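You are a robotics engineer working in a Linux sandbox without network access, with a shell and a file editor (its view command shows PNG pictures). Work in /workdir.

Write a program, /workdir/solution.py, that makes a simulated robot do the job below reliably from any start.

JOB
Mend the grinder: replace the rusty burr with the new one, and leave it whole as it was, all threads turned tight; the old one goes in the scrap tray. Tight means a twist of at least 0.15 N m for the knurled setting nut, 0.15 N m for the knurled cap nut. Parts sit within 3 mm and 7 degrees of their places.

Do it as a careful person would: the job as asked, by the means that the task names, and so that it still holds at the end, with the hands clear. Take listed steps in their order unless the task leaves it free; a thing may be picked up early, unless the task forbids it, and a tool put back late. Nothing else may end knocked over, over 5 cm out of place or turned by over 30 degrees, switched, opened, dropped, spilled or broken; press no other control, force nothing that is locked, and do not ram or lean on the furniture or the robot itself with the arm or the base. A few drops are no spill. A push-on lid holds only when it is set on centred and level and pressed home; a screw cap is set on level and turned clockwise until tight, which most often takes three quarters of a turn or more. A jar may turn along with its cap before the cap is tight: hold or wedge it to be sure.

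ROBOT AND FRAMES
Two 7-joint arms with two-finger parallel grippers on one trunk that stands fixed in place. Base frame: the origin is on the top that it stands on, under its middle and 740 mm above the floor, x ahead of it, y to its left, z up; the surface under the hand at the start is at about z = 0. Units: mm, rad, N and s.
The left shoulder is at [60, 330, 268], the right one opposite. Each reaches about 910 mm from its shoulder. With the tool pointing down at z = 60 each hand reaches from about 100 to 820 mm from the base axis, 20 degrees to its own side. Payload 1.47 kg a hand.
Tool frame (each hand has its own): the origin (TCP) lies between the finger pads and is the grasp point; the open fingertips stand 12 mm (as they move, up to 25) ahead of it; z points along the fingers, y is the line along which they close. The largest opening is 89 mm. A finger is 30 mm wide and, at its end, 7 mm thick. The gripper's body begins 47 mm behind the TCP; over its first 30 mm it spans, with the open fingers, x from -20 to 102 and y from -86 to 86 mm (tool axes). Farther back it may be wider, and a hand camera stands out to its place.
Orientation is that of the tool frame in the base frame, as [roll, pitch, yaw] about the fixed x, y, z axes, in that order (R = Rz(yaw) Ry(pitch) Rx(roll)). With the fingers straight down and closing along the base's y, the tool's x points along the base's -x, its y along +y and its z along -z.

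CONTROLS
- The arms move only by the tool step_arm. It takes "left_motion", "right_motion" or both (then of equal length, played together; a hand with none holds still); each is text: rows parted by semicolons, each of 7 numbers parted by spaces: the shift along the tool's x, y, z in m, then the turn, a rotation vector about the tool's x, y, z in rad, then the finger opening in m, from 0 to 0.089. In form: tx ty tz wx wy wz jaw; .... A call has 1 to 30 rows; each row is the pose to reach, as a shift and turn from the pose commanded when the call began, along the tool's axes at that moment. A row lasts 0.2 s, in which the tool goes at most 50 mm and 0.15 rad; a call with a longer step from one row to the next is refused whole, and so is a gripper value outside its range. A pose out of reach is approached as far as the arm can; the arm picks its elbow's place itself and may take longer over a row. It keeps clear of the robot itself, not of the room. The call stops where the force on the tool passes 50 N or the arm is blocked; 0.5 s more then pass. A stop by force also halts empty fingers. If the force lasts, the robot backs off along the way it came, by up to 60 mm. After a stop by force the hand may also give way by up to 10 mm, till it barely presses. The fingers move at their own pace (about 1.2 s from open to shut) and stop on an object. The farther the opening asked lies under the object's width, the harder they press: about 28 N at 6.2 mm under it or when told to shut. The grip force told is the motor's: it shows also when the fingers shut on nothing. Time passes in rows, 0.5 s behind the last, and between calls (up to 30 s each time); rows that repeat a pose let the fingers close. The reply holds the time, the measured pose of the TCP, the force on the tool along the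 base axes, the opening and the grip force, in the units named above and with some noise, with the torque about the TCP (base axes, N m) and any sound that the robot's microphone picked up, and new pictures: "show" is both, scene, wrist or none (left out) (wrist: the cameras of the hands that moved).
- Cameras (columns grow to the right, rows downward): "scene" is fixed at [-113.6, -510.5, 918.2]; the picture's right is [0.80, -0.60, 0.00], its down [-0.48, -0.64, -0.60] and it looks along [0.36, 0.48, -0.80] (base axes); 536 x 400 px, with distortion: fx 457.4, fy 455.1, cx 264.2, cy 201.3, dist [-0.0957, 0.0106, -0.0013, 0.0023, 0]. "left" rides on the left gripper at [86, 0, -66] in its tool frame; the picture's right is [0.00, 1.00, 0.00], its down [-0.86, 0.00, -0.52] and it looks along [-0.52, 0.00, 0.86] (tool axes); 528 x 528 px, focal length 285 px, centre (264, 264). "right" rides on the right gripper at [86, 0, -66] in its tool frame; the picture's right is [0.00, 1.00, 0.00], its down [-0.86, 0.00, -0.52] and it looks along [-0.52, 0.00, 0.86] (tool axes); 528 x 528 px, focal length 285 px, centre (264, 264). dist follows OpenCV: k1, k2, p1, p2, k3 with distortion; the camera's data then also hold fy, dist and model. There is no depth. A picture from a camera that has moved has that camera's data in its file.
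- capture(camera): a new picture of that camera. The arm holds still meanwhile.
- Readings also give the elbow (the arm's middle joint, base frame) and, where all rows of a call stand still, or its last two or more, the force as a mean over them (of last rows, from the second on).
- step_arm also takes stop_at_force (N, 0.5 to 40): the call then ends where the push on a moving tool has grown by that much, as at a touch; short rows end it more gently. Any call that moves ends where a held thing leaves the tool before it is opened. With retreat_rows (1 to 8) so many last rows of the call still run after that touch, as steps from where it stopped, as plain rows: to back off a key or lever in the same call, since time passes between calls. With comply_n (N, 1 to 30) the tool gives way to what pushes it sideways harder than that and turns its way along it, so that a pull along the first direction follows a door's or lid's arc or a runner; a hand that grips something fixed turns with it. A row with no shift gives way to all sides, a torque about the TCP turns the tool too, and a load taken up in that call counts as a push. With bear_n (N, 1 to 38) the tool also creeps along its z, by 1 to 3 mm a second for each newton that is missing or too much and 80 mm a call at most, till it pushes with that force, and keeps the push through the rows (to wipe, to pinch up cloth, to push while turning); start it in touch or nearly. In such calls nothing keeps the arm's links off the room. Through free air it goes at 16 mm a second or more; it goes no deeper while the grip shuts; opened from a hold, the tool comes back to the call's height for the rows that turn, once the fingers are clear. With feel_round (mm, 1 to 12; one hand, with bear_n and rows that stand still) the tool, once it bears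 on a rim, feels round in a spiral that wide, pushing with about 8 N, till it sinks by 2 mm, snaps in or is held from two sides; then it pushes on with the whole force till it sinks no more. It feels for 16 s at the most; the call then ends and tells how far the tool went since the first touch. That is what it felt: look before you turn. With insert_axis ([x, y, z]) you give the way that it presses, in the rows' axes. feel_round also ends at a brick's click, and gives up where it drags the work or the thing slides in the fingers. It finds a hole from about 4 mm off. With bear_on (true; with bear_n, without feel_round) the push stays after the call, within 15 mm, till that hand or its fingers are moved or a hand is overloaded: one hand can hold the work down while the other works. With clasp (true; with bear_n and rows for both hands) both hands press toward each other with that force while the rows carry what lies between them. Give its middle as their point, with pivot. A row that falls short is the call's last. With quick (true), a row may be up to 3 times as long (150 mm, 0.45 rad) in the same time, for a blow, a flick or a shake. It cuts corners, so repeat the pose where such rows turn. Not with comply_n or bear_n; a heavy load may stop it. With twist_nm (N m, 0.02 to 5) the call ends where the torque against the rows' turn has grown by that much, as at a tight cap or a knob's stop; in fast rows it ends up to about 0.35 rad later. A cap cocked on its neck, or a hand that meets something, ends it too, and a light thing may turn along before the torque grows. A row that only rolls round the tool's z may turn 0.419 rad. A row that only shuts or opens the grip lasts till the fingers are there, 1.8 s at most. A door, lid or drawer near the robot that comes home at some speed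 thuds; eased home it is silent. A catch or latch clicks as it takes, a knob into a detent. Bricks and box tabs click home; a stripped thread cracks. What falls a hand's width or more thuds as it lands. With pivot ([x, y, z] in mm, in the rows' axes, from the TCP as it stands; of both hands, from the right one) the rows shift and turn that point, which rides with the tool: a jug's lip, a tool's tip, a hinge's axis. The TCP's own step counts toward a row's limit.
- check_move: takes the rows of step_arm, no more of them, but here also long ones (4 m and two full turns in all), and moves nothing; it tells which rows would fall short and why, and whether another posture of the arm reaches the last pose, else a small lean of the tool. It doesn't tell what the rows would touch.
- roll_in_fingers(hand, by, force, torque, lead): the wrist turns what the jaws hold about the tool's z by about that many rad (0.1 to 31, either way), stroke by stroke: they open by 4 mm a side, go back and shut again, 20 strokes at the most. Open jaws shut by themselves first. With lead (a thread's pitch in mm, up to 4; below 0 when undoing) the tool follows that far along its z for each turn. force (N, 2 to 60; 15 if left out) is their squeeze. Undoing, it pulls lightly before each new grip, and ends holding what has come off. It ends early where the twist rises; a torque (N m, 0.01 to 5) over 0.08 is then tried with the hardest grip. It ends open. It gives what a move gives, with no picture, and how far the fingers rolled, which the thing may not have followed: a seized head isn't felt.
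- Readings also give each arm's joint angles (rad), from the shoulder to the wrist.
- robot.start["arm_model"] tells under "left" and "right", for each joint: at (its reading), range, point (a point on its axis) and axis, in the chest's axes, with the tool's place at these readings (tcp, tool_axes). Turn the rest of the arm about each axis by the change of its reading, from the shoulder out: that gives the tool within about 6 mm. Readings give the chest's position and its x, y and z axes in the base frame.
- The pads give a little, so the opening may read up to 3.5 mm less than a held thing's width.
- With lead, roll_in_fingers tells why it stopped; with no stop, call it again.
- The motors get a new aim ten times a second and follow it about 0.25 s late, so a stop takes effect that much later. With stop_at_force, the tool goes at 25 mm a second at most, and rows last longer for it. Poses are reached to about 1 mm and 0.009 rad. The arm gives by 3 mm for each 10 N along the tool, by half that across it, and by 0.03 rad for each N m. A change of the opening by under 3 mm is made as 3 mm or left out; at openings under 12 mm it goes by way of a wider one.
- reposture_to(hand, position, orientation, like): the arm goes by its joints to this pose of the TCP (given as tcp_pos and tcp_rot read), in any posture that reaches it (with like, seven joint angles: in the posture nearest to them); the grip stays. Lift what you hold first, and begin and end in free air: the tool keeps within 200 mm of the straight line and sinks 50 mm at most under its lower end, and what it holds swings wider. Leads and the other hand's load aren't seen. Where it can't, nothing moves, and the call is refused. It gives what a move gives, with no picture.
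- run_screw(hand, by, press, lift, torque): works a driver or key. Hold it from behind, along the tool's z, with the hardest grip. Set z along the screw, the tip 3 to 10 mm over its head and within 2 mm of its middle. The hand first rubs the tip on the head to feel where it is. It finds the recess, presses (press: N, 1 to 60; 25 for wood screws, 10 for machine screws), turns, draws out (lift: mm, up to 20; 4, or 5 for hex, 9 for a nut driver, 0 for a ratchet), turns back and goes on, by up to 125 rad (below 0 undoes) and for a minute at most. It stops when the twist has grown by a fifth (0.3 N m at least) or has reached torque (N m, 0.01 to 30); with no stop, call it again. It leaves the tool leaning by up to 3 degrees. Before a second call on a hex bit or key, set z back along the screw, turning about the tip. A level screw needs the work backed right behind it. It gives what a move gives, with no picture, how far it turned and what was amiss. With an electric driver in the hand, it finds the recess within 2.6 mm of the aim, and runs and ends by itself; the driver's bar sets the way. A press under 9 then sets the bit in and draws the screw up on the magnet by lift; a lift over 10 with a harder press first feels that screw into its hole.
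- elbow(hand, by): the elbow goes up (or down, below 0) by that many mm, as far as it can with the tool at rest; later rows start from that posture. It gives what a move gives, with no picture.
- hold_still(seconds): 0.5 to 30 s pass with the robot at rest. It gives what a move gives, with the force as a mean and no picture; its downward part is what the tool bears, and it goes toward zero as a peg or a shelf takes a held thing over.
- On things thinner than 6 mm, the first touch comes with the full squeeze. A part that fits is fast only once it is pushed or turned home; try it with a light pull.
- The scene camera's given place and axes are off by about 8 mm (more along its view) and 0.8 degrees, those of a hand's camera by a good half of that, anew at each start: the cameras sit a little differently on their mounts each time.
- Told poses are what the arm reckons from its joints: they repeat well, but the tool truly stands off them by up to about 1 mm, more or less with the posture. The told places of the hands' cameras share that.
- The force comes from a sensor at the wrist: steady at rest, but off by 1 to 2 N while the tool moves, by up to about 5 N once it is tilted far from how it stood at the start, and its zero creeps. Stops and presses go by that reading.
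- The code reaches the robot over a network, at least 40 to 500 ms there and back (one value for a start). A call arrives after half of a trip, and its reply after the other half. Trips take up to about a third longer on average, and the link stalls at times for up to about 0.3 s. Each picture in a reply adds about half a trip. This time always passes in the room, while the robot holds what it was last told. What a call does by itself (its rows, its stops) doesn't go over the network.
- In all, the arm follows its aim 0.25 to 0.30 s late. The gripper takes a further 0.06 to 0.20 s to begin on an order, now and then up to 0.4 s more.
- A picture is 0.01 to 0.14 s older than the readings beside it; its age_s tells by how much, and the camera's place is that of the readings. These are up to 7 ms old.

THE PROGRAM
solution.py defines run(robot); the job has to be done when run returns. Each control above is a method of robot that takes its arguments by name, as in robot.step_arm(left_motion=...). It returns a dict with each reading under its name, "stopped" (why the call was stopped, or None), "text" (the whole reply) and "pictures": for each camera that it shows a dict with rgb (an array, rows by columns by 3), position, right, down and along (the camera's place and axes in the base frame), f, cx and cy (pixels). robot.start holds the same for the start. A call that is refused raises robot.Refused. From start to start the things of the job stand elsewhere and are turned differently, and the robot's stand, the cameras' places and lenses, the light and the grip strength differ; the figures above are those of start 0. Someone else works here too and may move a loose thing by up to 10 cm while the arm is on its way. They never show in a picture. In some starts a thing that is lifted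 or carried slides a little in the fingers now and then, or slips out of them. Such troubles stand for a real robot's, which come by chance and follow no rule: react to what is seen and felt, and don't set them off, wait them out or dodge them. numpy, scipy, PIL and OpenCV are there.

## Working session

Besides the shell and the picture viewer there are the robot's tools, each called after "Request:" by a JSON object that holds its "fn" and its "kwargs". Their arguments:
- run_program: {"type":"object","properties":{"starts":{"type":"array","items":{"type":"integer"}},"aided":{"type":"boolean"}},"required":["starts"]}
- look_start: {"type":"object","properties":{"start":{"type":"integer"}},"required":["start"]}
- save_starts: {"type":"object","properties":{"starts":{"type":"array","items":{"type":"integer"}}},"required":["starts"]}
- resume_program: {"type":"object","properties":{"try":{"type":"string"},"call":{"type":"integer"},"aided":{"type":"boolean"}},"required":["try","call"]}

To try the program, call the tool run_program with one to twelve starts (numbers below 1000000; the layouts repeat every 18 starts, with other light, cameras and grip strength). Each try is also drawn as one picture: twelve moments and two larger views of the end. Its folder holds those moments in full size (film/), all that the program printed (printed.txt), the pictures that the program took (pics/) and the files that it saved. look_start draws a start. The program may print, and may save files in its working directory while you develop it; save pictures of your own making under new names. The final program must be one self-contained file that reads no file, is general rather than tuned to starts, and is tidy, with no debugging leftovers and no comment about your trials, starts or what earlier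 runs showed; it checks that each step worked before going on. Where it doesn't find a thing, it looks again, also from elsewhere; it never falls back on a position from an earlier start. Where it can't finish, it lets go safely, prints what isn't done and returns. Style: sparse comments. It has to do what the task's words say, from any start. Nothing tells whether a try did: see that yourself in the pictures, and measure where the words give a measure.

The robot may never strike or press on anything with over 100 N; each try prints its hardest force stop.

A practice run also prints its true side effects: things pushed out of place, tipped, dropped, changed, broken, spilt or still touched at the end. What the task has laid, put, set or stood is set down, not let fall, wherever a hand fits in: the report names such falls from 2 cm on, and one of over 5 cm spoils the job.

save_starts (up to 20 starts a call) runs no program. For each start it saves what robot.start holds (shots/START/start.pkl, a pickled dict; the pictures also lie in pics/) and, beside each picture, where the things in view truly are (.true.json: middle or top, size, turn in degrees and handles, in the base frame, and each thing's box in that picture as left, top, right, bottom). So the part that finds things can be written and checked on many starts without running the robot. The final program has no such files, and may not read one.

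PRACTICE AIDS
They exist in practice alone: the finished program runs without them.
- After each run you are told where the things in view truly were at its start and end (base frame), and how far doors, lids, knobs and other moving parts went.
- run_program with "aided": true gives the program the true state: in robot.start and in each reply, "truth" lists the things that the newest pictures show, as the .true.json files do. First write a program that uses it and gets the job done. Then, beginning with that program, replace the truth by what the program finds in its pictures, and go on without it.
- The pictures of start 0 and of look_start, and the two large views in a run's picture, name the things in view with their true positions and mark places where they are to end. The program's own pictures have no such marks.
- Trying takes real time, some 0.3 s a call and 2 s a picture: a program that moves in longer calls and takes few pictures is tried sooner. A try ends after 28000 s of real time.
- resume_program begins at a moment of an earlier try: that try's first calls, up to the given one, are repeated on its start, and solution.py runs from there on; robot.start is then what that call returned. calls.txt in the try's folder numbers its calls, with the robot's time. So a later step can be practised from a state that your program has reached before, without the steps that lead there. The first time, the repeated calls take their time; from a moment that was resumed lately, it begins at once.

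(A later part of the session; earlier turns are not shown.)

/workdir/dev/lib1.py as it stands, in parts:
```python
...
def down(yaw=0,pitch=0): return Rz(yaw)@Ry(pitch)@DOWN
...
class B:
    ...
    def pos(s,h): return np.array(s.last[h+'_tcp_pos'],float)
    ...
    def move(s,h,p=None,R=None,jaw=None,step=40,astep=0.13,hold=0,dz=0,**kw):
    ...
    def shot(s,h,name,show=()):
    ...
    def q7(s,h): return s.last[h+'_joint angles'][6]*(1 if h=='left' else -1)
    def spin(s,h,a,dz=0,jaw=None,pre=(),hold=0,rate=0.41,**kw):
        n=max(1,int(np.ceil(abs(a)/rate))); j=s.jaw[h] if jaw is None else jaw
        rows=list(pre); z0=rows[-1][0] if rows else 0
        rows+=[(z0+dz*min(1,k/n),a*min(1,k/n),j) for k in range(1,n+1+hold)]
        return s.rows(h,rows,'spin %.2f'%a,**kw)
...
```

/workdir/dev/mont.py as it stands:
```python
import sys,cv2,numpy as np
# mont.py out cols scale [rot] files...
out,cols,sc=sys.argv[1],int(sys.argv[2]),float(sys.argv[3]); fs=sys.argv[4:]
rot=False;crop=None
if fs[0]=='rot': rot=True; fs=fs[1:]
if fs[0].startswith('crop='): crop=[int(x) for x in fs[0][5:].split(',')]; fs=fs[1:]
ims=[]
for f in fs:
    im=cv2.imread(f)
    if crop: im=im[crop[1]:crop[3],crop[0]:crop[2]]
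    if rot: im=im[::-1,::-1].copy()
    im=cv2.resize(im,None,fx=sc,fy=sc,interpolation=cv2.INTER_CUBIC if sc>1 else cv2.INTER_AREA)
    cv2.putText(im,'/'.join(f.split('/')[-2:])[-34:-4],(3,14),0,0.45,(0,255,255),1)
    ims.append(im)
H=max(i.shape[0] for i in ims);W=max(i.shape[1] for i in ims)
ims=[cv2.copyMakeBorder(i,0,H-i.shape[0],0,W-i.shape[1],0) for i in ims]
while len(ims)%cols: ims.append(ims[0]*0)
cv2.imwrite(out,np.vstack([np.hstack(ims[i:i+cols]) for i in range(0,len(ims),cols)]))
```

Request:
{"fn": "resume_program", "kwargs": {"try": "005_start0", "call": 48, "aided": true}}

```text
start 0: the program ran to its end; ended at 297 s after 94 calls; force stops 0; side effects: mill burr old is still touched; picture: runs/006_start0/film.png
truly, at the start (base frame, mm): hand grinder middle [170.0, -125.0, 91.0], turned -117.0 degrees; new burr middle [265.0, -378.0, 23.0], turned -90.0 degrees; spacer sleeve middle [170.0, -125.0, 122.0], turned -117.0 degrees; brass hopper middle [170.0, -125.0, 114.0], turned -117.0 degrees; grinder crank middle [153.0, -159.0, 175.0], turned -117.0 degrees; knurled setting nut middle [170.0, -125.0, 152.0], turned -117.0 degrees; knurled cap nut middle [170.0, -125.0, 180.0], turned -117.0 degrees; rusty burr middle [170.0, -125.0, 97.0], turned -117.0 degrees; mill scrap top [263.0, 219.0, 4.0], turned -103.0 degrees; leaflet middle [542.0, -87.0, 133.0], turned -92.0 degrees; spares mat middle [265.0, -378.0, 3.0], turned -90.0 degrees; checked napkin middle [498.0, -454.0, 22.0], its own corners [[586.0, -397.0, 1.0], [525.0, -505.0, 1.0], [519.0, -530.0, 1.0], [391.0, -335.0, 1.0]], 26% lying open
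truly, at the end (base frame, mm): hand grinder middle [170.0, -125.0, 91.0], turned -117.0 degrees; new burr middle [265.0, -378.0, 23.0], turned -90.0 degrees; brass hopper middle [160.0, 60.0, 34.0], turned -90.0 degrees; grinder crank middle [370.0, -57.0, 18.0], turned -88.0 degrees; knurled cap nut middle [301.0, -20.0, 10.0], turned 156.0 degrees; rusty burr middle [170.0, -124.0, 206.0], turned -117.0 degrees; mill scrap top [263.0, 219.0, 4.0], turned -103.0 degrees; hand grinder drawer middle [155.0, -118.0, 28.0], slid to 0.0 (shut 0.0, open 60.0); spares mat middle [265.0, -378.0, 3.0], turned -90.0 degrees; leaflet middle [542.0, -87.0, 133.0], turned -92.0 degrees; checked napkin middle [498.0, -454.0, 22.0], its own corners [[586.0, -397.0, 1.0], [525.0, -505.0, 1.0], [519.0, -530.0, 1.0], [391.0, -335.0, 1.0]], 26% lying open; scrap tray middle [263.0, 219.0, 15.0], turned -103.0 degrees
truly, parts that move: hand grinder drawer slides from 0 (shut) to 60 (open) mm: 0 at the start, 0 to 0 on the way, 0 at the end
 mv[ 170. -125.  142.] l [170.5, -124.6, 142.2] yaw 1.10 F [-0.1, -0.3, 0.0] T [0.02, -0.01, 0.01] o 35.2 0.1 q7 -0.646   t 258.9
#74 mv[ 170.1 -124.9  142. ] l [170.5, -124.4, 142.0] yaw 1.10 F [0.03, -0.17, 0.27] T [0.0, -0.01, 0.01] o 18.8 27.8 q7 -0.646   t 260.9
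#75 mv[ 170.2 -124.8  220. ] l [170.3, -125.2, 219.5] yaw 1.10 F [0.0, -0.2, -0.3] T [0.01, 0.01, 0.0] o 18.8 27.9 q7 -0.705   t 265.6
#76 still l [170.4, -125.1, 219.5] yaw 1.10 F [0.14, -0.25, -0.33] T [-0.01, 0.02, 0.0] o 18.8 28.3 q7 -0.705   t 266.9
    TRUE h_sleeve spacer sleeve [170.0, -126.0, 199.0] -117.0 0 [191.0, 207.0]
#78 mv[370.  100.  219.9] l [370.3, 100.4, 219.0] yaw 1.57 F [-0.1, -0.5, -0.3] T [0.04, -0.02, 0.01] o 18.8 27.9 q7 -0.974   t 269.6
#79 mv[370. 100.  36.] l [368.9, 100.0, 35.5] yaw 1.57 F [0.2, -0.2, -0.3] T [0.03, 0.02, 0.0] o 18.8 28.0 q7 -0.899   t 271.4
#80 mv[370. 100.  20.] l [369.6, 99.6, 28.1] yaw 1.57 F [0.4, -0.2, 0.2] T [0.02, 0.04, 0.01] o 18.8 28.0 q7 -0.89 stopped in row 6 (left hand): touch  t 273.3
#81 mv[369.9 100.   28.1] l [369.5, 99.6, 28.0] yaw 1.57 F [0.22, -0.09, 0.16] T [0.0, 0.04, 0.0] o 30.8 0.1 q7 -0.89   t 274.7
#82 mv[369.8  99.9  73.1] l [369.2, 99.6, 73.0] yaw 1.57 F [0.1, 0.0, 0.0] T [-0.02, 0.01, 0.0] o 30.8 0.0 q7 -0.93   t 275.9
    TRUE p_sleeve spacer sleeve [369.0, 99.0, 8.0] -90.0 0 [0.0, 16.0]
#84 mv[370. 100. 250.] l [370.0, 99.8, 249.8] yaw 1.57 F [0.5, -0.4, 0.2] T [0.05, 0.08, 0.0] o 30.8 0.1 q7 -0.981   t 278.0
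#85 mv[ 170. -125.  230.] l [171.0, -124.6, 230.1] yaw 1.10 F [0.0, 0.1, -0.2] T [-0.02, 0.0, 0.0] o 34.8 0.0 q7 -0.716   t 281.1
#87 mv[ 170. -125.  150.] l [169.9, -124.9, 150.5] yaw 1.10 F [0.1, -0.1, 0.4] T [-0.01, 0.01, 0.0] o 34.8 0.1 q7 -0.654   t 284.2
#88 mv[ 170. -125.  124.] l [170.2, -125.2, 134.4] yaw 1.10 F [0.1, -0.2, 0.5] T [0.02, 0.02, 0.01] o 34.8 0.0 q7 -0.637 stopped in row 11 (left hand): touch  t 287.1
#90 mv[ 170.  -125.   135.4] l [170.2, -125.4, 135.5] yaw 1.10 F [0.3, -0.2, 0.4] T [0.02, 0.04, 0.0] o 34.8 0.1 q7 -0.637   t 288.4
#91 mv[ 170.  -125.1  135.4] l [170.1, -125.4, 135.6] yaw 1.10 F [0.06, -0.15, 0.49] T [0.05, -0.01, 0.0] o 20.8 27.9 q7 -0.637   t 290.4
#92 mv[ 170.1 -125.2  245. ] l [170.3, -124.5, 245.0] yaw 1.10 F [0.2, -0.3, -1.0] T [0.04, 0.03, 0.0] o 20.8 27.7 q7 -0.721   t 295.6
#93 still l [170.2, -124.6, 244.8] yaw 1.10 F [0.23, -0.17, -0.93] T [0.01, 0.04, 0.0] o 20.8 27.4 q7 -0.721   t 296.8
    TRUE h_burr rusty burr [170.0, -124.0, 206.0] -117.0 0 [189.0, 223.0]
```

```bash
cd /workdir; R=runs/006_start0; head -83 $R/printed.txt | cut -c1-150 | grep -v "spin -5.6\| rows" | sed 's/T \[[^]]*\] //' ; python3 dev/mont.py v/a.png 5 1.1 crop=120,60,408,440 $R/h_crank.png $R/p_crank.png $R/s_nut.png $R/h_nut.png $R/p_setting.png $R/s_hopper.png $R/h_hopper0.png $R/h_hopper.png $R/p_hopper.png $R/s_sleeve.png $R/h_sleeve.png $R/p_sleeve.png $R/s_burr.png $R/s_burr2.png $R/h_burr.png
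```

```text
#1 mv[ 170. -125.  185.] l [169.3, -125.0, 185.2] yaw 1.10 F [0.1, 0.0, 0.1] o 40.0 0.0 q7 -0.677   t 109.9
#2 mv[ 169.8 -125.   185. ] l [169.9, -125.0, 185.6] yaw 1.10 F [1.66, -0.66, 0.0] o 22.0 28.2 q7 -0.677   t 111.9
#3 mv[ 169.8 -125.   225. ] l [169.7, -125.1, 225.8] yaw 1.10 F [0.1, -0.1, -0.5] o 22.0 27.5 q7 -0.705   t 114.3
#4 still l [169.6, -125.1, 225.6] yaw 1.10 F [0.17, 0.02, -0.38] o 22.0 28.0 q7 -0.705   t 115.5
    TRUE h_crank grinder crank [153.0, -160.0, 213.0] -115.0 7 [190.0, 237.0]
#6 mv[ 169.8 -125.   250.2] l [170.2, -124.5, 250.0] yaw 1.10 F [0.1, 0.0, -0.3] o 22.0 27.3 q7 -0.719   t 116.8
#7 mv[370.  -20.  250.2] l [370.7, -20.1, 249.9] yaw 1.57 F [0.3, 0.1, -0.2] o 22.0 27.8 q7 -0.735   t 118.9
#8 mv[370. -20.  35.] l [368.8, -21.2, 34.3] yaw 1.57 F [-0.1, 0.2, 0.4] o 22.0 27.6 q7 -0.574   t 121.0
#9 mv[370. -20.  19.] l [369.6, -20.3, 25.3] yaw 1.57 F [0.5, -0.1, 1.0] o 22.0 27.6 q7 -0.562 stopped in row 7 (left hand): tou
#10 mv[369.9 -20.1  25.3] l [369.5, -20.3, 25.2] yaw 1.57 F [0.37, 0.0, 0.23] o 36.0 0.1 q7 -0.562   t 124.5
#11 mv[369.8 -20.2  70.3] l [369.3, -21.2, 70.7] yaw 1.57 F [0.3, -0.1, -0.2] o 36.0 0.1 q7 -0.613   t 125.9
    TRUE p_crank grinder crank [370.0, -57.0, 18.0] -88.0 0 [0.0, 35.0]
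#13 mv[370. -20. 250.] l [369.9, -20.2, 249.9] yaw 1.57 F [0.3, 0.0, 0.2] o 36.0 0.1 q7 -0.737   t 128.1
#14 mv[ 170. -125.  230.] l [169.8, -125.2, 230.8] yaw 1.10 F [0.2, 0.2, 0.1] o 46.0 0.0 q7 -0.717   t 130.0
#16 mv[ 170.  -125.   173.5] l [170.4, -125.1, 173.4] yaw 1.10 F [0.3, 0.0, 0.4] o 46.0 0.0 q7 -0.675   t 132.1
#17 spin -2.12 l [170.8, -124.6, 173.5] yaw -1.02 F [0.0, 0.2, 0.0] o 46.0 0.0 q7 -2.793   t 134.3
#18 spin 5.60 l [170.5, -124.5, 175.2] yaw -1.71 F [-0.58, -0.77, -0.35] o 32.0 27.8 q7 2.787   t 140.1
    TRUE setting0 knurled setting nut [170.0, -125.0, 154.0] -156.0 0 [148.0, 159.0]
#20 pull l [170.5, -124.5, 175.2] yaw -1.71 F [0.32, -2.11, -5.58] o 32.0 27.9 q7 2.794   t 142.1
#23 spin 5.60 l [170.3, -125.3, 176.1] yaw -1.71 F [-1.12, -3.19, -0.81] o 31.6 28.3 q7 2.798   t 153.2
    TRUE setting1 knurled setting nut [170.0, -125.0, 155.0] 165.0 0 [150.0, 161.0]
#25 pull l [170.3, -125.2, 176.1] yaw -1.71 F [-0.8, -3.92, -2.75] o 31.6 27.5 q7 2.796   t 155.1
#28 spin 5.60 l [170.4, -125.6, 177.5] yaw -1.70 F [-1.72, -2.84, -2.58] o 31.2 28.7 q7 2.8   t 165.4
    TRUE setting2 knurled setting nut [170.0, -125.0, 157.0] 126.0 0 [151.0, 162.0]
#31 spin 5.60 l [170.2, -125.3, 178.7] yaw -1.70 F [-1.11, -3.55, -2.68] o 31.6 28.4 q7 2.8   t 175.1
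    TRUE setting3 knurled setting nut [170.0, -125.0, 158.0] 87.0 0 [152.0, 163.0]
#34 spin 5.60 l [170.3, -125.1, 179.4] yaw -1.71 F [-0.94, -3.57, -0.41] o 32.0 27.5 q7 2.793   t 184.6
    TRUE setting4 knurled setting nut [170.0, -125.0, 159.0] 48.0 0 [154.0, 165.0]
#36 pull l [170.5, -124.9, 179.5] yaw -1.71 F [-0.56, -3.99, -2.06] o 32.0 28.3 q7 2.793   t 186.5
#39 spin 5.60 l [170.2, -125.2, 180.9] yaw -1.70 F [-1.43, -3.36, -1.01] o 30.8 28.0 q7 2.798   t 196.6
    TRUE setting5 knurled setting nut [170.0, -125.0, 161.0] 8.0 0 [155.0, 166.0]
#42 spin 5.60 l [170.7, -124.9, 182.3] yaw -1.71 F [-0.25, -0.57, -0.16] o 31.6 27.8 q7 2.786   t 206.5
    TRUE setting6 knurled setting nut [170.0, -125.0, 162.0] -31.0 1 [156.0, 168.0]
#44 pull l [170.6, -124.8, 183.8] yaw -1.71 F [0.24, -0.11, -0.41] o 31.6 28.3 q7 2.784   t 208.4
#45 mv[ 170. -125.  220.] l [170.5, -124.8, 219.8] yaw -1.71 F [0.4, -0.1, -0.5] o 31.6 28.2 q7 2.761   t 210.8
    TRUE h_nut knurled setting nut [170.0, -125.0, 200.0] -31.0 1 [194.0, 205.0]
#47 spin -2.80 l [170.8, -124.8, 220.0] yaw 1.78 F [0.4, -0.2, -0.6] o 31.6 28.0 q7 -0.033   t 213.3
#48 mv[300.  50. 220.] l [300.5, 50.1, 220.3] yaw 1.57 F [0.3, 0.1, -0.5] o 31.6 27.6 q7 -0.777   t 215.3
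#49 mv[300.  50.  34.] l [300.8, 50.0, 34.6] yaw 1.57 F [0.4, 0.0, -0.8] o 31.6 28.0 q7 -0.67   t 217.1
#50 mv[300.  50.  18.] l [300.2, 49.7, 25.7] yaw 1.57 F [0.2, 0.1, 0.5] o 31.6 28.4 q7 -0.654 stopped in row 7 (left hand): touc
#51 mv[300.1  50.   25.7] l [300.2, 49.7, 25.7] yaw 1.57 F [0.12, 0.11, 0.23] o 43.6 0.2 q7 -0.654   t 220.8
#52 mv[300.1  49.9  70.7] l [299.6, 50.5, 70.9] yaw 1.57 F [-0.1, 0.2, 0.1] o 43.6 0.1 q7 -0.719   t 222.0
    TRUE p_setting knurled setting nut [300.0, 50.0, 6.0] 157.0 0 [0.0, 11.0]
#54 mv[300.  50. 250.] l [299.4, 49.8, 250.0] yaw 1.57 F [0.1, -0.2, 0.1] o 43.6 0.0 q7 -0.785   t 224.9
#55 mv[ 170. -125.  230.] l [170.6, -123.6, 230.2] yaw 1.10 F [0.2, 0.0, 0.2] o 39.6 0.1 q7 -0.716   t 227.8
#57 mv[ 170. -125.  156.] l [169.3, -124.1, 156.1] yaw 1.10 F [0.0, 0.0, 0.1] o 39.6 0.1 q7 -0.663   t 230.1
#58 mv[ 169.8 -124.8  156. ] l [169.5, -124.1, 156.3] yaw 1.10 F [0.79, -0.24, 0.32] o 24.0 27.7 q7 -0.663   t 232.0
#59 mv[ 169.7 -124.6  200. ] l [169.5, -123.9, 200.0] yaw 1.10 F [0.2, -0.1, -1.6] o 24.0 27.8 q7 -0.696   t 234.6
#60 still l [169.5, -124.0, 199.7] yaw 1.10 F [0.13, -0.08, -1.62] o 24.0 27.9 q7 -0.696   t 235.9
    TRUE h_hopper0 brass hopper [169.0, -124.0, 157.0] -117.0 0 [124.0, 191.0]
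#62 mv[ 170. -125.  275.] l [169.9, -124.7, 275.0] yaw 1.10 F [0.0, 0.0, -1.6] o 24.0 27.6 q7 -0.726   t 240.2
    TRUE h_hopper brass hopper [169.0, -125.0, 232.0] -117.0 0 [199.0, 266.0]
#64 mv[160.  60. 275.] l [160.0, 60.5, 274.2] yaw 1.57 F [0.3, -0.2, -1.5] o 24.0 28.4 q7 -0.6   t 242.5
#65 mv[160.  60.  84.] l [160.1, 60.3, 84.7] yaw 1.57 F [0.4, 0.1, -1.0] o 24.0 27.7 q7 -0.59   t 244.3
#66 mv[160.  60.  68.] l [160.2, 59.8, 76.3] yaw 1.57 F [0.4, 0.2, -0.2] o 24.0 27.7 q7 -0.585 stopped in row 6 (left hand): tou
#67 mv[160.   60.   76.3] l [159.5, 60.5, 76.3] yaw 1.57 F [0.16, 0.21, -0.07] o 35.2 0.0 q7 -0.585   t 247.6
#68 mv[159.9  60.2 121.3] l [159.4, 60.2, 121.9] yaw 1.57 F [0.0, 0.0, 0.0] o 35.2 0.0 q7 -0.597   t 249.6
    TRUE p_hopper brass hopper [160.0, 60.0, 34.0] -90.0 0 [0.0, 67.0]
#70 mv[160.  60. 250.] l [159.7, 59.5, 249.6] yaw 1.57 F [0.2, -0.2, 0.0] o 35.2 0.1 q7 -0.595   t 251.5
#71 mv[ 170. -125.  230.] l [170.4, -124.5, 230.0] yaw 1.10 F [0.5, -0.2, 0.0] o 35.2 0.1 q7 -0.709   t 254.1
#73 mv[ 170. -125.  142.] l [170.5, -124.6, 142.2] yaw 1.10 F [-0.1, -0.3, 0.0] o 35.2 0.1 q7 -0.646   t 258.9
#74 mv[ 170.1 -124.9  142. ] l [170.5, -124.4, 142.0] yaw 1.10 F [0.03, -0.17, 0.27] o 18.8 27.8 q7 -0.646   t 260.9
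#75 mv[ 170.2 -124.8  220. ] l [170.3, -125.2, 219.5] yaw 1.10 F [0.0, -0.2, -0.3] o 18.8 27.9 q7 -0.705   t 265.6
#76 still l [170.4, -125.1, 219.5] yaw 1.10 F [0.14, -0.25, -0.33] o 18.8 28.3 q7 -0.705   t 266.9
    TRUE h_sleeve spacer sleeve [170.0, -126.0, 199.0] -117.0 0 [191.0, 207.0]
#78 mv[370.  100.  219.9] l [370.3, 100.4, 219.0] yaw 1.57 F [-0.1, -0.5, -0.3] o 18.8 27.9 q7 -0.974   t 269.6
#79 mv[370. 100.  36.] l [368.9, 100.0, 35.5] yaw 1.57 F [0.2, -0.2, -0.3] o 18.8 28.0 q7 -0.899   t 271.4
#80 mv[370. 100.  20.] l [369.6, 99.6, 28.1] yaw 1.57 F [0.4, -0.2, 0.2] o 18.8 28.0 q7 -0.89 stopped in row 6 (left hand): touch
#81 mv[369.9 100.   28.1] l [369.5, 99.6, 28.0] yaw 1.57 F [0.22, -0.09, 0.16] o 30.8 0.1 q7 -0.89   t 274.7
#82 mv[369.8  99.9  73.1] l [369.2, 99.6, 73.0] yaw 1.57 F [0.1, 0.0, 0.0] o 30.8 0.0 q7 -0.93   t 275.9
    TRUE p_sleeve spacer sleeve [369.0, 99.0, 8.0] -90.0 0 [0.0, 16.0]
#84 mv[370. 100. 250.] l [370.0, 99.8, 249.8] yaw 1.57 F [0.5, -0.4, 0.2] o 30.8 0.1 q7 -0.981   t 278.0
#85 mv[ 170. -125.  230.] l [171.0, -124.6, 230.1] yaw 1.10 F [0.0, 0.1, -0.2] o 34.8 0.0 q7 -0.716   t 281.1
#87 mv[ 170. -125.  150.] l [169.9, -124.9, 150.5] yaw 1.10 F [0.1, -0.1, 0.4] o 34.8 0.1 q7 -0.654   t 284.2
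```

View /workdir/v/a.png

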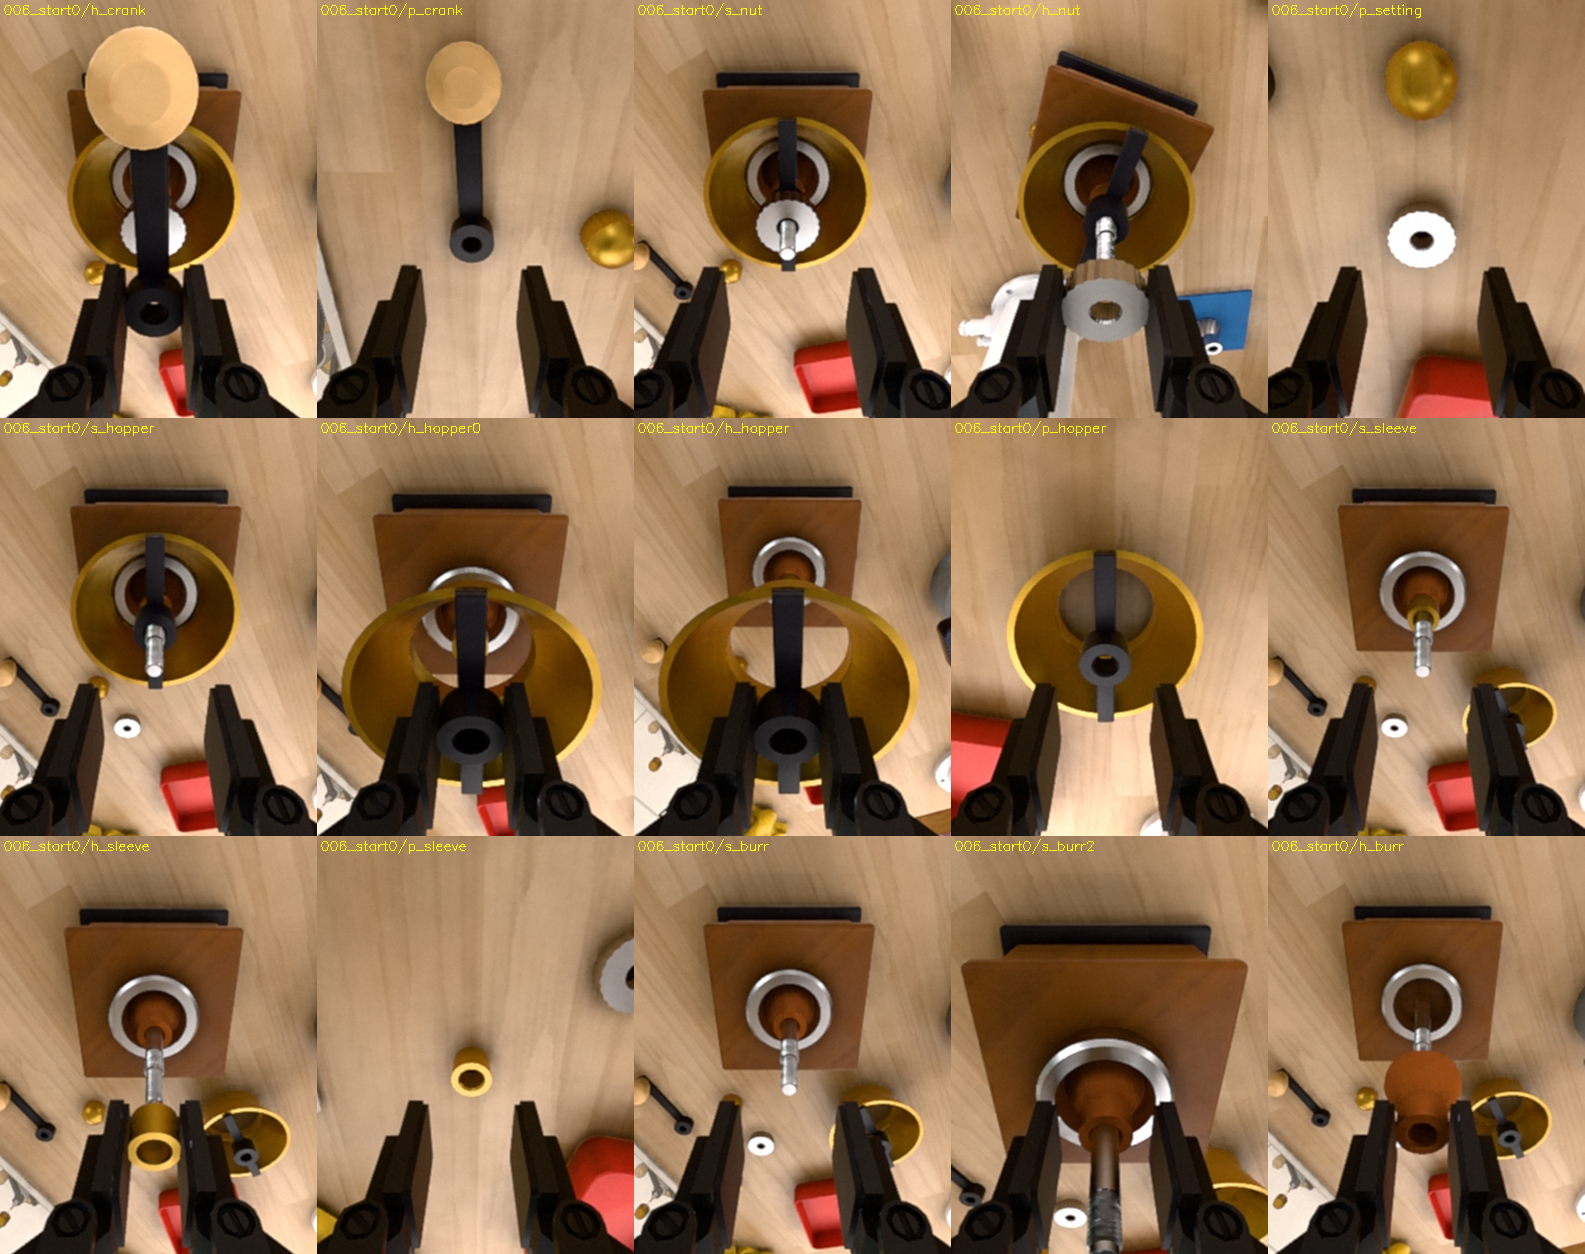

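```bash
cd /workdir; python3 - <<'EOF'
import glob,os,pickle
fs=sorted(glob.glob('runs/006_start0/*.pkl'),key=os.path.getmtime)
t0=os.path.getmtime('solution.py')
for f in fs:
    d=pickle.load(open(f,'rb')); print(os.path.basename(f),round(os.path.getmtime(f)-t0,1),d['last']['clock'],end=' | ')
EOF
tail -3 runs/006_start0/calls.txt
cat dev/lib1.py > solution.py; cat >> solution.py <<'EOF'
def run(robot):
    b=B(robot)
    h='left'; G=np.array([170,-125,0.]); Y=down(np.radians(63))
    def on(name,off,z0,z1):
        b.move(h,G+[*off,z0],Y,hold=1)
        r=b.move(h,G+[*off,z1],step=4,stop_at_force=4); b.shot(h,'on_'+name,[name.split('_')[0]])
        return r
    on('rusty_2',(2.5,0),240,136)
    b.move(h,dz=6); b.move(h,[172.5,-125,240],step=10)
    on('rusty_1',(0,1.5),240,136)
    if b.pos(h)[2]>140:
        b.move(h,G+[0,0,b.pos(h)[2]+1]); b.move(h,G+[0,0,136],step=4,stop_at_force=4)
    b.move(h,jaw=35); b.move(h,G+[0,0,230]); b.shot(h,'burr_in',['rusty'])
    def fetch(xy,z,w,up=250):
        b.move(h,[*xy,up],down(1.57),jaw=w+14); b.move(h,[*xy,z+10]); b.move(h,[*xy,z]); b.move(h,jaw=0); b.move(h,[*xy,up])
    fetch((369.3,99.3),27,19)
    on('sleeve',(0,0),215,138)
    b.move(h,jaw=32); b.move(h,G+[0,0,230])
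    fetch((160,60),76,24,280)
    on('hopper',(0,0),280,152)
    b.move(h,jaw=38); b.move(h,G+[0,0,230])
    fetch((300,50),26,32,230)
    b.move(h,G+[0,0,230],down(1.57)); b.spin(h,2.8-b.q7(h))
    b.move(h,G+[0,0,212],hold=1)
    r=b.move(h,G+[0,0,170],step=4,stop_at_force=4); b.shot(h,'on_nut',['setting'])
    for i in range(9):
        r=b.spin(h,-5.6,dz=-1.3-(1.0 if i==0 else 0),jaw=0,pre=[(0,0,0)],twist_nm=0.12,hold=2)
        b.shot(h,'n%d'%i,['setting','hand gr','hopper'] if r['stopped'] else ['setting'])
        if r['stopped']: break
        b.spin(h,5.6,jaw=40,pre=[(0,0,40)])
    for i in range(3):
        b.spin(h,-0.1,rate=0.05,hold=3)
    b.shot(h,'n_end',['setting','hand gr','hopper'])
EOF
```

```text
h_crank.pkl 319.1 115.5 | p_crank.pkl 338.2 125.9 | s_nut.pkl 344.4 130.0 | setting0.pkl 374.4 140.1 | setting1.pkl 411.0 153.2 | setting2.pkl 442.3 165.4 | setting3.pkl 464.7 175.1 | setting4.pkl 486.5 184.6 | setting5.pkl 515.2 196.6 | setting6.pkl 534.4 206.5 | h_nut.pkl 546.3 210.8 | p_setting.pkl 568.8 222.0 | s_hopper.pkl 576.5 227.8 | h_hopper0.pkl 593.2 235.9 | h_hopper.pkl 602.4 240.2 | p_hopper.pkl 621.1 249.6 | s_sleeve.pkl 627.5 254.1 | h_sleeve.pkl 647.7 266.9 | p_sleeve.pkl 664.7 275.9 | s_burr.pkl 672.1 281.1 | s_burr2.pkl 680.0 287.1 | h_burr.pkl 699.9 296.8 | 140 295.6 s step_arm
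141 296.8 s hold_still
142 297.0 s capture
```

Request:
{"fn": "resume_program", "kwargs": {"try": "006_start0", "call": 142, "aided": true}}

```text
start 0: the program ran to its end; ended at 438 s after 66 calls; force stops 0; side effects: mill nut is still touched; picture: runs/007_start0/film.png
truly, at the start (base frame, mm): hand grinder middle [170.0, -125.0, 91.0], turned -117.0 degrees; new burr middle [265.0, -378.0, 23.0], turned -90.0 degrees; spacer sleeve middle [170.0, -125.0, 122.0], turned -117.0 degrees; brass hopper middle [170.0, -125.0, 114.0], turned -117.0 degrees; grinder crank middle [153.0, -159.0, 175.0], turned -117.0 degrees; knurled setting nut middle [170.0, -125.0, 152.0], turned -117.0 degrees; knurled cap nut middle [170.0, -125.0, 180.0], turned -117.0 degrees; rusty burr middle [170.0, -125.0, 97.0], turned -117.0 degrees; mill scrap top [263.0, 219.0, 4.0], turned -103.0 degrees; leaflet middle [542.0, -87.0, 133.0], turned -92.0 degrees; spares mat middle [265.0, -378.0, 3.0], turned -90.0 degrees; checked napkin middle [498.0, -454.0, 22.0], its own corners [[586.0, -397.0, 1.0], [525.0, -505.0, 1.0], [519.0, -530.0, 1.0], [391.0, -335.0, 1.0]], 26% lying open
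truly, at the end (base frame, mm): hand grinder middle [170.0, -125.0, 91.0], turned -117.0 degrees; new burr middle [265.0, -378.0, 23.0], turned -90.0 degrees; spacer sleeve middle [171.0, -125.0, 122.0], turned -116.0 degrees; brass hopper middle [129.0, 115.0, 34.0], turned -102.0 degrees; grinder crank middle [370.0, -57.0, 18.0], turned -88.0 degrees; knurled setting nut middle [170.0, -125.0, 153.0], turned -30.0 degrees; knurled cap nut middle [301.0, -20.0, 10.0], turned 156.0 degrees; rusty burr middle [170.0, -124.0, 97.0], turned -116.0 degrees; mill scrap top [263.0, 219.0, 4.0], turned -103.0 degrees; hand grinder drawer middle [155.0, -117.0, 28.0], slid to 0.0 (shut 0.0, open 60.0); spares mat middle [265.0, -378.0, 3.0], turned -90.0 degrees; leaflet middle [542.0, -87.0, 133.0], turned -92.0 degrees; scrap tray middle [263.0, 219.0, 15.0], turned -103.0 degrees; checked napkin middle [498.0, -454.0, 22.0], its own corners [[586.0, -397.0, 1.0], [525.0, -505.0, 1.0], [519.0, -530.0, 1.0], [391.0, -335.0, 1.0]], 26% lying open
truly, parts that move: hand grinder drawer slides from 0 (shut) to 60 (open) mm: 0 at the start, 0 to 0 on the way, 0 at the end
t [170.0, -125.0, 159.0] 51.0 0 [153.0, 164.0]
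#48 spin 5.60 l [170.7, -124.7, 178.7] yaw -1.67 F [-0.2, -0.6, 0.0] T [0.07, -0.04, 0.0] o 40.4 0.1 q7 2.836   t 388.8
#49 spin -5.60 l [170.0, -124.8, 177.7] yaw -0.99 F [-2.32, 1.49, 1.14] T [0.03, 0.14, 0.03] o 32.0 27.6 q7 -2.735   t 394.8
    TRUE n2 knurled setting nut [170.0, -125.0, 158.0] 90.0 0 [152.0, 163.0]
#51 spin 5.60 l [170.8, -125.0, 177.0] yaw -1.66 F [0.1, -0.5, -0.2] T [0.06, 0.01, 0.01] o 40.0 0.0 q7 2.845   t 399.1
#52 spin -5.60 l [170.2, -124.8, 175.9] yaw -0.99 F [-0.01, -0.35, 0.19] T [0.03, 0.01, -0.01] o 31.6 28.3 q7 -2.735   t 405.2
    TRUE n3 knurled setting nut [170.0, -125.0, 156.0] 129.0 0 [151.0, 162.0]
#54 spin 5.60 l [170.0, -124.9, 176.0] yaw -1.67 F [0.0, -0.1, 0.0] T [0.01, 0.0, 0.0] o 40.0 0.1 q7 2.841   t 409.6
#55 spin -5.60 l [170.3, -125.0, 174.7] yaw -0.98 F [0.21, 0.1, 0.08] T [0.02, 0.04, 0.01] o 30.8 27.7 q7 -2.716   t 414.8
    TRUE n4 knurled setting nut [170.0, -125.0, 155.0] 168.0 0 [149.0, 160.0]
#57 spin 5.60 l [170.2, -125.0, 174.8] yaw -1.67 F [0.4, -0.1, -0.2] T [0.01, 0.05, 0.01] o 40.4 0.1 q7 2.843   t 419.3
#58 spin -5.60 l [170.1, -125.1, 173.3] yaw -0.99 F [0.25, 0.33, -0.05] T [-0.02, 0.01, -0.01] o 31.6 27.7 q7 -2.731   t 424.0
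    TRUE n5 knurled setting nut [170.0, -125.0, 154.0] -153.0 0 [148.0, 159.0]
#60 spin 5.60 l [170.6, -124.8, 173.3] yaw -1.67 F [0.3, -0.3, -0.1] T [0.03, 0.05, 0.01] o 40.0 0.2 q7 2.843   t 428.4
#61 spin -5.60 l [170.8, -124.8, 172.3] yaw 0.54 F [0.3, 0.6, 0.6] T [0.0, 0.04, -0.12] o 30.8 27.5 q7 -1.213 stopped in row 13 (left hand): the torque grew by the amount asked; the commanded pose is now the measured one  t 432.2
    TRUE n6 knurled setting nut [170.0, -125.0, 153.0] -14.0 0 [147.0, 158.0]
    TRUE n6 hand grinder [170.0, -125.0, 91.0] -117.0 0 [0.0, 181.0]
    TRUE n6 brass hopper [129.0, 115.0, 34.0] -102.0 0 [0.0, 67.0]
#63 spin -0.10 l [170.9, -124.9, 172.3] yaw 0.45 F [-0.01, -0.23, 0.0] T [-0.02, 0.04, 0.16] o 30.8 28.4 q7 -1.302   t 434.3
#64 spin -0.10 l [170.9, -124.9, 172.2] yaw 0.35 F [0.14, -0.48, 0.24] T [0.03, 0.05, 0.18] o 30.8 27.7 q7 -1.403   t 436.1
#65 spin -0.10 l [171.1, -124.9, 172.2] yaw 0.26 F [0.35, -0.03, -0.07] T [-0.02, 0.07, 0.31] o 30.8 27.9 q7 -1.497   t 437.9
    TRUE n_end knurled setting nut [170.0, -125.0, 153.0] -30.0 0 [147.0, 158.0]
    TRUE n_end hand grinder [170.0, -125.0, 91.0] -117.0 0 [0.0, 181.0]
    TRUE n_end brass hopper [129.0, 115.0, 34.0] -102.0 0 [0.0, 67.0]
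```

```bash
cd /workdir; R=runs/007_start0; head -56 $R/printed.txt | cut -c1-170 | sed 's/T \[[^]]*\] //; s/q7 [-0-9.]* //' ; python3 dev/mont.py v/a.png 3 0.9 $R/on_rusty_2.png $R/on_rusty_1.png $R/burr_in.png $R/on_sleeve.png $R/on_hopper.png $R/on_nut.png
```

```text
#1 mv[ 172.5 -125.   240. ] l [172.2, -126.1, 240.4] yaw 1.10 F [0.3, -0.2, -0.9] o 20.8 27.8   t 298.3
#2 mv[ 172.5 -125.   136. ] l [172.4, -125.1, 234.4] yaw 1.10 F [0.1, -0.1, -0.9] o 20.8 27.8 stopped in row 3 (left hand): touch  t 299.7
    TRUE on_rusty_2 rusty burr [172.0, -125.0, 196.0] -116.0 1 [179.0, 213.0]
#4 mv[ 172.4 -125.3  240.4] l [172.2, -125.3, 240.5] yaw 1.10 F [0.2, -0.3, -0.7] o 20.8 27.8   t 301.0
#5 mv[ 172.5 -125.   240. ] l [172.2, -125.4, 240.3] yaw 1.10 F [0.1, -0.3, -0.8] o 20.8 28.0   t 302.0
#6 mv[ 170.  -123.5  240. ] l [169.9, -123.6, 239.5] yaw 1.10 F [0.0, -0.5, -0.5] o 20.8 27.5   t 303.1
#7 mv[ 170.  -123.5  136. ] l [170.0, -124.6, 136.4] yaw 1.10 F [0.3, -0.9, -0.6] o 20.8 27.7   t 309.1
    TRUE on_rusty_1 rusty burr [170.0, -125.0, 98.0] -116.0 1 [80.0, 115.0]
#9 mv[ 170.  -123.8  136.1] l [170.0, -124.6, 136.1] yaw 1.10 F [0.35, -0.66, -0.21] o 35.2 0.0   t 311.2
#10 mv[ 170. -125.  230.] l [169.5, -124.6, 229.9] yaw 1.10 F [0.3, -0.2, -0.2] o 35.2 0.1   t 312.6
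    TRUE burr_in rusty burr [170.0, -124.0, 97.0] -116.0 0 [80.0, 114.0]
#12 mv[369.3  99.3 250. ] l [369.6, 98.4, 249.3] yaw 1.56 F [0.0, -0.6, 0.0] o 32.0 0.0   t 316.1
#13 mv[369.3  99.3  37. ] l [370.0, 99.3, 35.9] yaw 1.56 F [0.2, -0.3, 0.1] o 32.0 0.0   t 318.9
#14 mv[369.3  99.3  27. ] l [369.7, 99.9, 26.7] yaw 1.56 F [0.1, -0.2, -0.1] o 32.0 0.1   t 319.9
#15 mv[369.4  99.4  26.9] l [369.2, 98.8, 26.5] yaw 1.56 F [0.28, -0.27, 0.28] o 18.8 27.8   t 321.4
#16 mv[369.3  99.3 250. ] l [369.0, 99.5, 249.6] yaw 1.56 F [0.3, -0.3, -0.3] o 18.8 28.2   t 323.4
#17 mv[ 170. -125.  215.] l [170.4, -125.9, 214.5] yaw 1.10 F [0.1, -0.2, 0.1] o 18.8 28.0   t 325.9
#18 mv[ 170. -125.  138.] l [171.0, -125.5, 140.7] yaw 1.10 F [0.5, -0.5, 1.1] o 18.8 27.9 stopped in row 20 (left hand): touch  t 330.9
    TRUE on_sleeve spacer sleeve [171.0, -126.0, 122.0] -116.0 0 [114.0, 130.0]
#20 mv[ 170.  -125.   140.7] l [171.0, -125.5, 140.6] yaw 1.10 F [0.18, -0.42, 0.47] o 32.0 0.1   t 332.6
#21 mv[ 170. -125.  230.] l [170.7, -124.8, 230.4] yaw 1.10 F [0.5, 0.1, 0.1] o 32.0 0.1   t 334.0
#22 mv[160.  60. 280.] l [159.6, 59.4, 280.3] yaw 1.58 F [0.3, -0.3, 0.4] o 38.0 0.1   t 335.9
#23 mv[160.  60.  86.] l [160.0, 59.8, 85.8] yaw 1.57 F [0.2, -0.3, 0.5] o 38.0 0.1   t 337.8
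#24 mv[160.  60.  76.] l [160.0, 60.4, 75.7] yaw 1.57 F [0.3, -0.4, 0.2] o 38.0 0.1   t 338.8
#25 mv[160.   60.1  75.9] l [160.0, 60.3, 75.8] yaw 1.57 F [0.12, -0.33, 0.17] o 0.0 22.6   t 340.4
#26 mv[160.  60. 280.] l [160.3, 59.6, 280.0] yaw 1.57 F [0.3, -0.3, 0.2] o 0.0 22.6   t 342.5
#27 mv[ 170. -125.  280.] l [169.7, -126.0, 278.7] yaw 1.10 F [0.6, -0.2, 0.2] o 0.0 22.9   t 344.5
#28 mv[ 170.  -125.1  215.8] l [170.0, -125.3, 215.6] yaw 1.10 F [0.2, -0.5, 0.4] o 0.0 22.6   t 348.4
#29 mv[ 170. -125.  152.] l [170.2, -125.7, 205.4] yaw 1.09 F [0.6, -0.5, 0.7] o 0.0 23.1 stopped in row 5 (left hand): touch  t 350.1
    TRUE on_hopper brass hopper [129.0, 115.0, 34.0] -102.0 0 [0.0, 67.0]
#31 mv[ 170.  -125.1  205.4] l [170.2, -125.5, 205.4] yaw 1.09 F [0.21, -0.39, 0.2] o 38.0 0.0   t 352.3
#32 mv[ 170. -125.  230.] l [170.0, -124.7, 229.4] yaw 1.10 F [0.2, -0.1, 0.2] o 38.0 0.0   t 353.3
#33 mv[300.  50. 230.] l [300.3, 50.7, 231.0] yaw 1.57 F [0.2, -0.2, 0.0] o 46.0 0.0   t 355.3
#34 mv[300.  50.  36.] l [299.6, 49.1, 36.6] yaw 1.57 F [0.0, -0.3, 0.2] o 46.0 0.1   t 357.1
#35 mv[300.  50.  26.] l [299.8, 49.2, 26.4] yaw 1.57 F [0.0, 0.0, 0.0] o 46.0 0.0   t 358.1
#36 mv[300.   49.8  26.1] l [299.7, 49.3, 26.3] yaw 1.57 F [0.2, -0.12, 0.21] o 31.6 28.0   t 359.6
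#37 mv[300.  50. 230.] l [299.4, 50.6, 229.7] yaw 1.57 F [0.2, -0.4, -0.5] o 31.6 27.6   t 361.7
#38 mv[ 170. -125.  230.] l [169.6, -125.1, 229.3] yaw 1.57 F [-0.3, 0.0, -0.2] o 31.6 28.5   t 363.7
#39 spin 3.04 l [170.3, -125.0, 230.0] yaw -1.68 F [-0.1, -0.2, -0.2] o 31.6 27.4   t 366.1
#40 mv[ 170. -125.  212.] l [169.4, -125.0, 211.9] yaw -1.67 F [0.3, -0.2, -0.6] o 31.6 27.5   t 367.2
#41 mv[ 170. -125.  170.] l [170.4, -124.7, 182.2] yaw -1.67 F [0.2, -0.3, 0.7] o 31.6 27.8 stopped in row 10 (left hand): touch  t 369.9
    TRUE on_nut knurled setting nut [170.0, -125.0, 162.0] -28.0 0 [156.0, 167.0]
#43 spin -5.60 l [170.0, -124.9, 180.9] yaw -0.98 F [-0.91, -0.02, 3.04] o 31.6 28.3   t 374.8
    TRUE n0 knurled setting nut [170.0, -125.0, 160.0] 12.0 0 [155.0, 166.0]
#45 spin 5.60 l [171.0, -124.8, 180.5] yaw -1.67 F [0.1, -0.2, 0.1] o 39.6 0.0   t 379.3
#46 spin -5.60 l [170.2, -124.8, 178.9] yaw -0.99 F [-0.19, -0.84, 0.18] o 31.2 27.5   t 384.5
    TRUE n1 knurled setting nut [170.0, -125.0, 159.0] 51.0 0 [153.0, 164.0]
#48 spin 5.60 l [170.7, -124.7, 178.7] yaw -1.67 F [-0.2, -0.6, 0.0] o 40.4 0.1   t 388.8
#49 spin -5.60 l [170.0, -124.8, 177.7] yaw -0.99 F [-2.32, 1.49, 1.14] o 32.0 27.6   t 394.8
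    TRUE n2 knurled setting nut [170.0, -125.0, 158.0] 90.0 0 [152.0, 163.0]
#51 spin 5.60 l [170.8, -125.0, 177.0] yaw -1.66 F [0.1, -0.5, -0.2] o 40.0 0.0   t 399.1
#52 spin -5.60 l [170.2, -124.8, 175.9] yaw -0.99 F [-0.01, -0.35, 0.19] o 31.6 28.3   t 405.2
    TRUE n3 knurled setting nut [170.0, -125.0, 156.0] 129.0 0 [151.0, 162.0]
#54 spin 5.60 l [170.0, -124.9, 176.0] yaw -1.67 F [0.0, -0.1, 0.0] o 40.0 0.1   t 409.6
#55 spin -5.60 l [170.3, -125.0, 174.7] yaw -0.98 F [0.21, 0.1, 0.08] o 30.8 27.7   t 414.8
    TRUE n4 knurled setting nut [170.0, -125.0, 155.0] 168.0 0 [149.0, 160.0]
```

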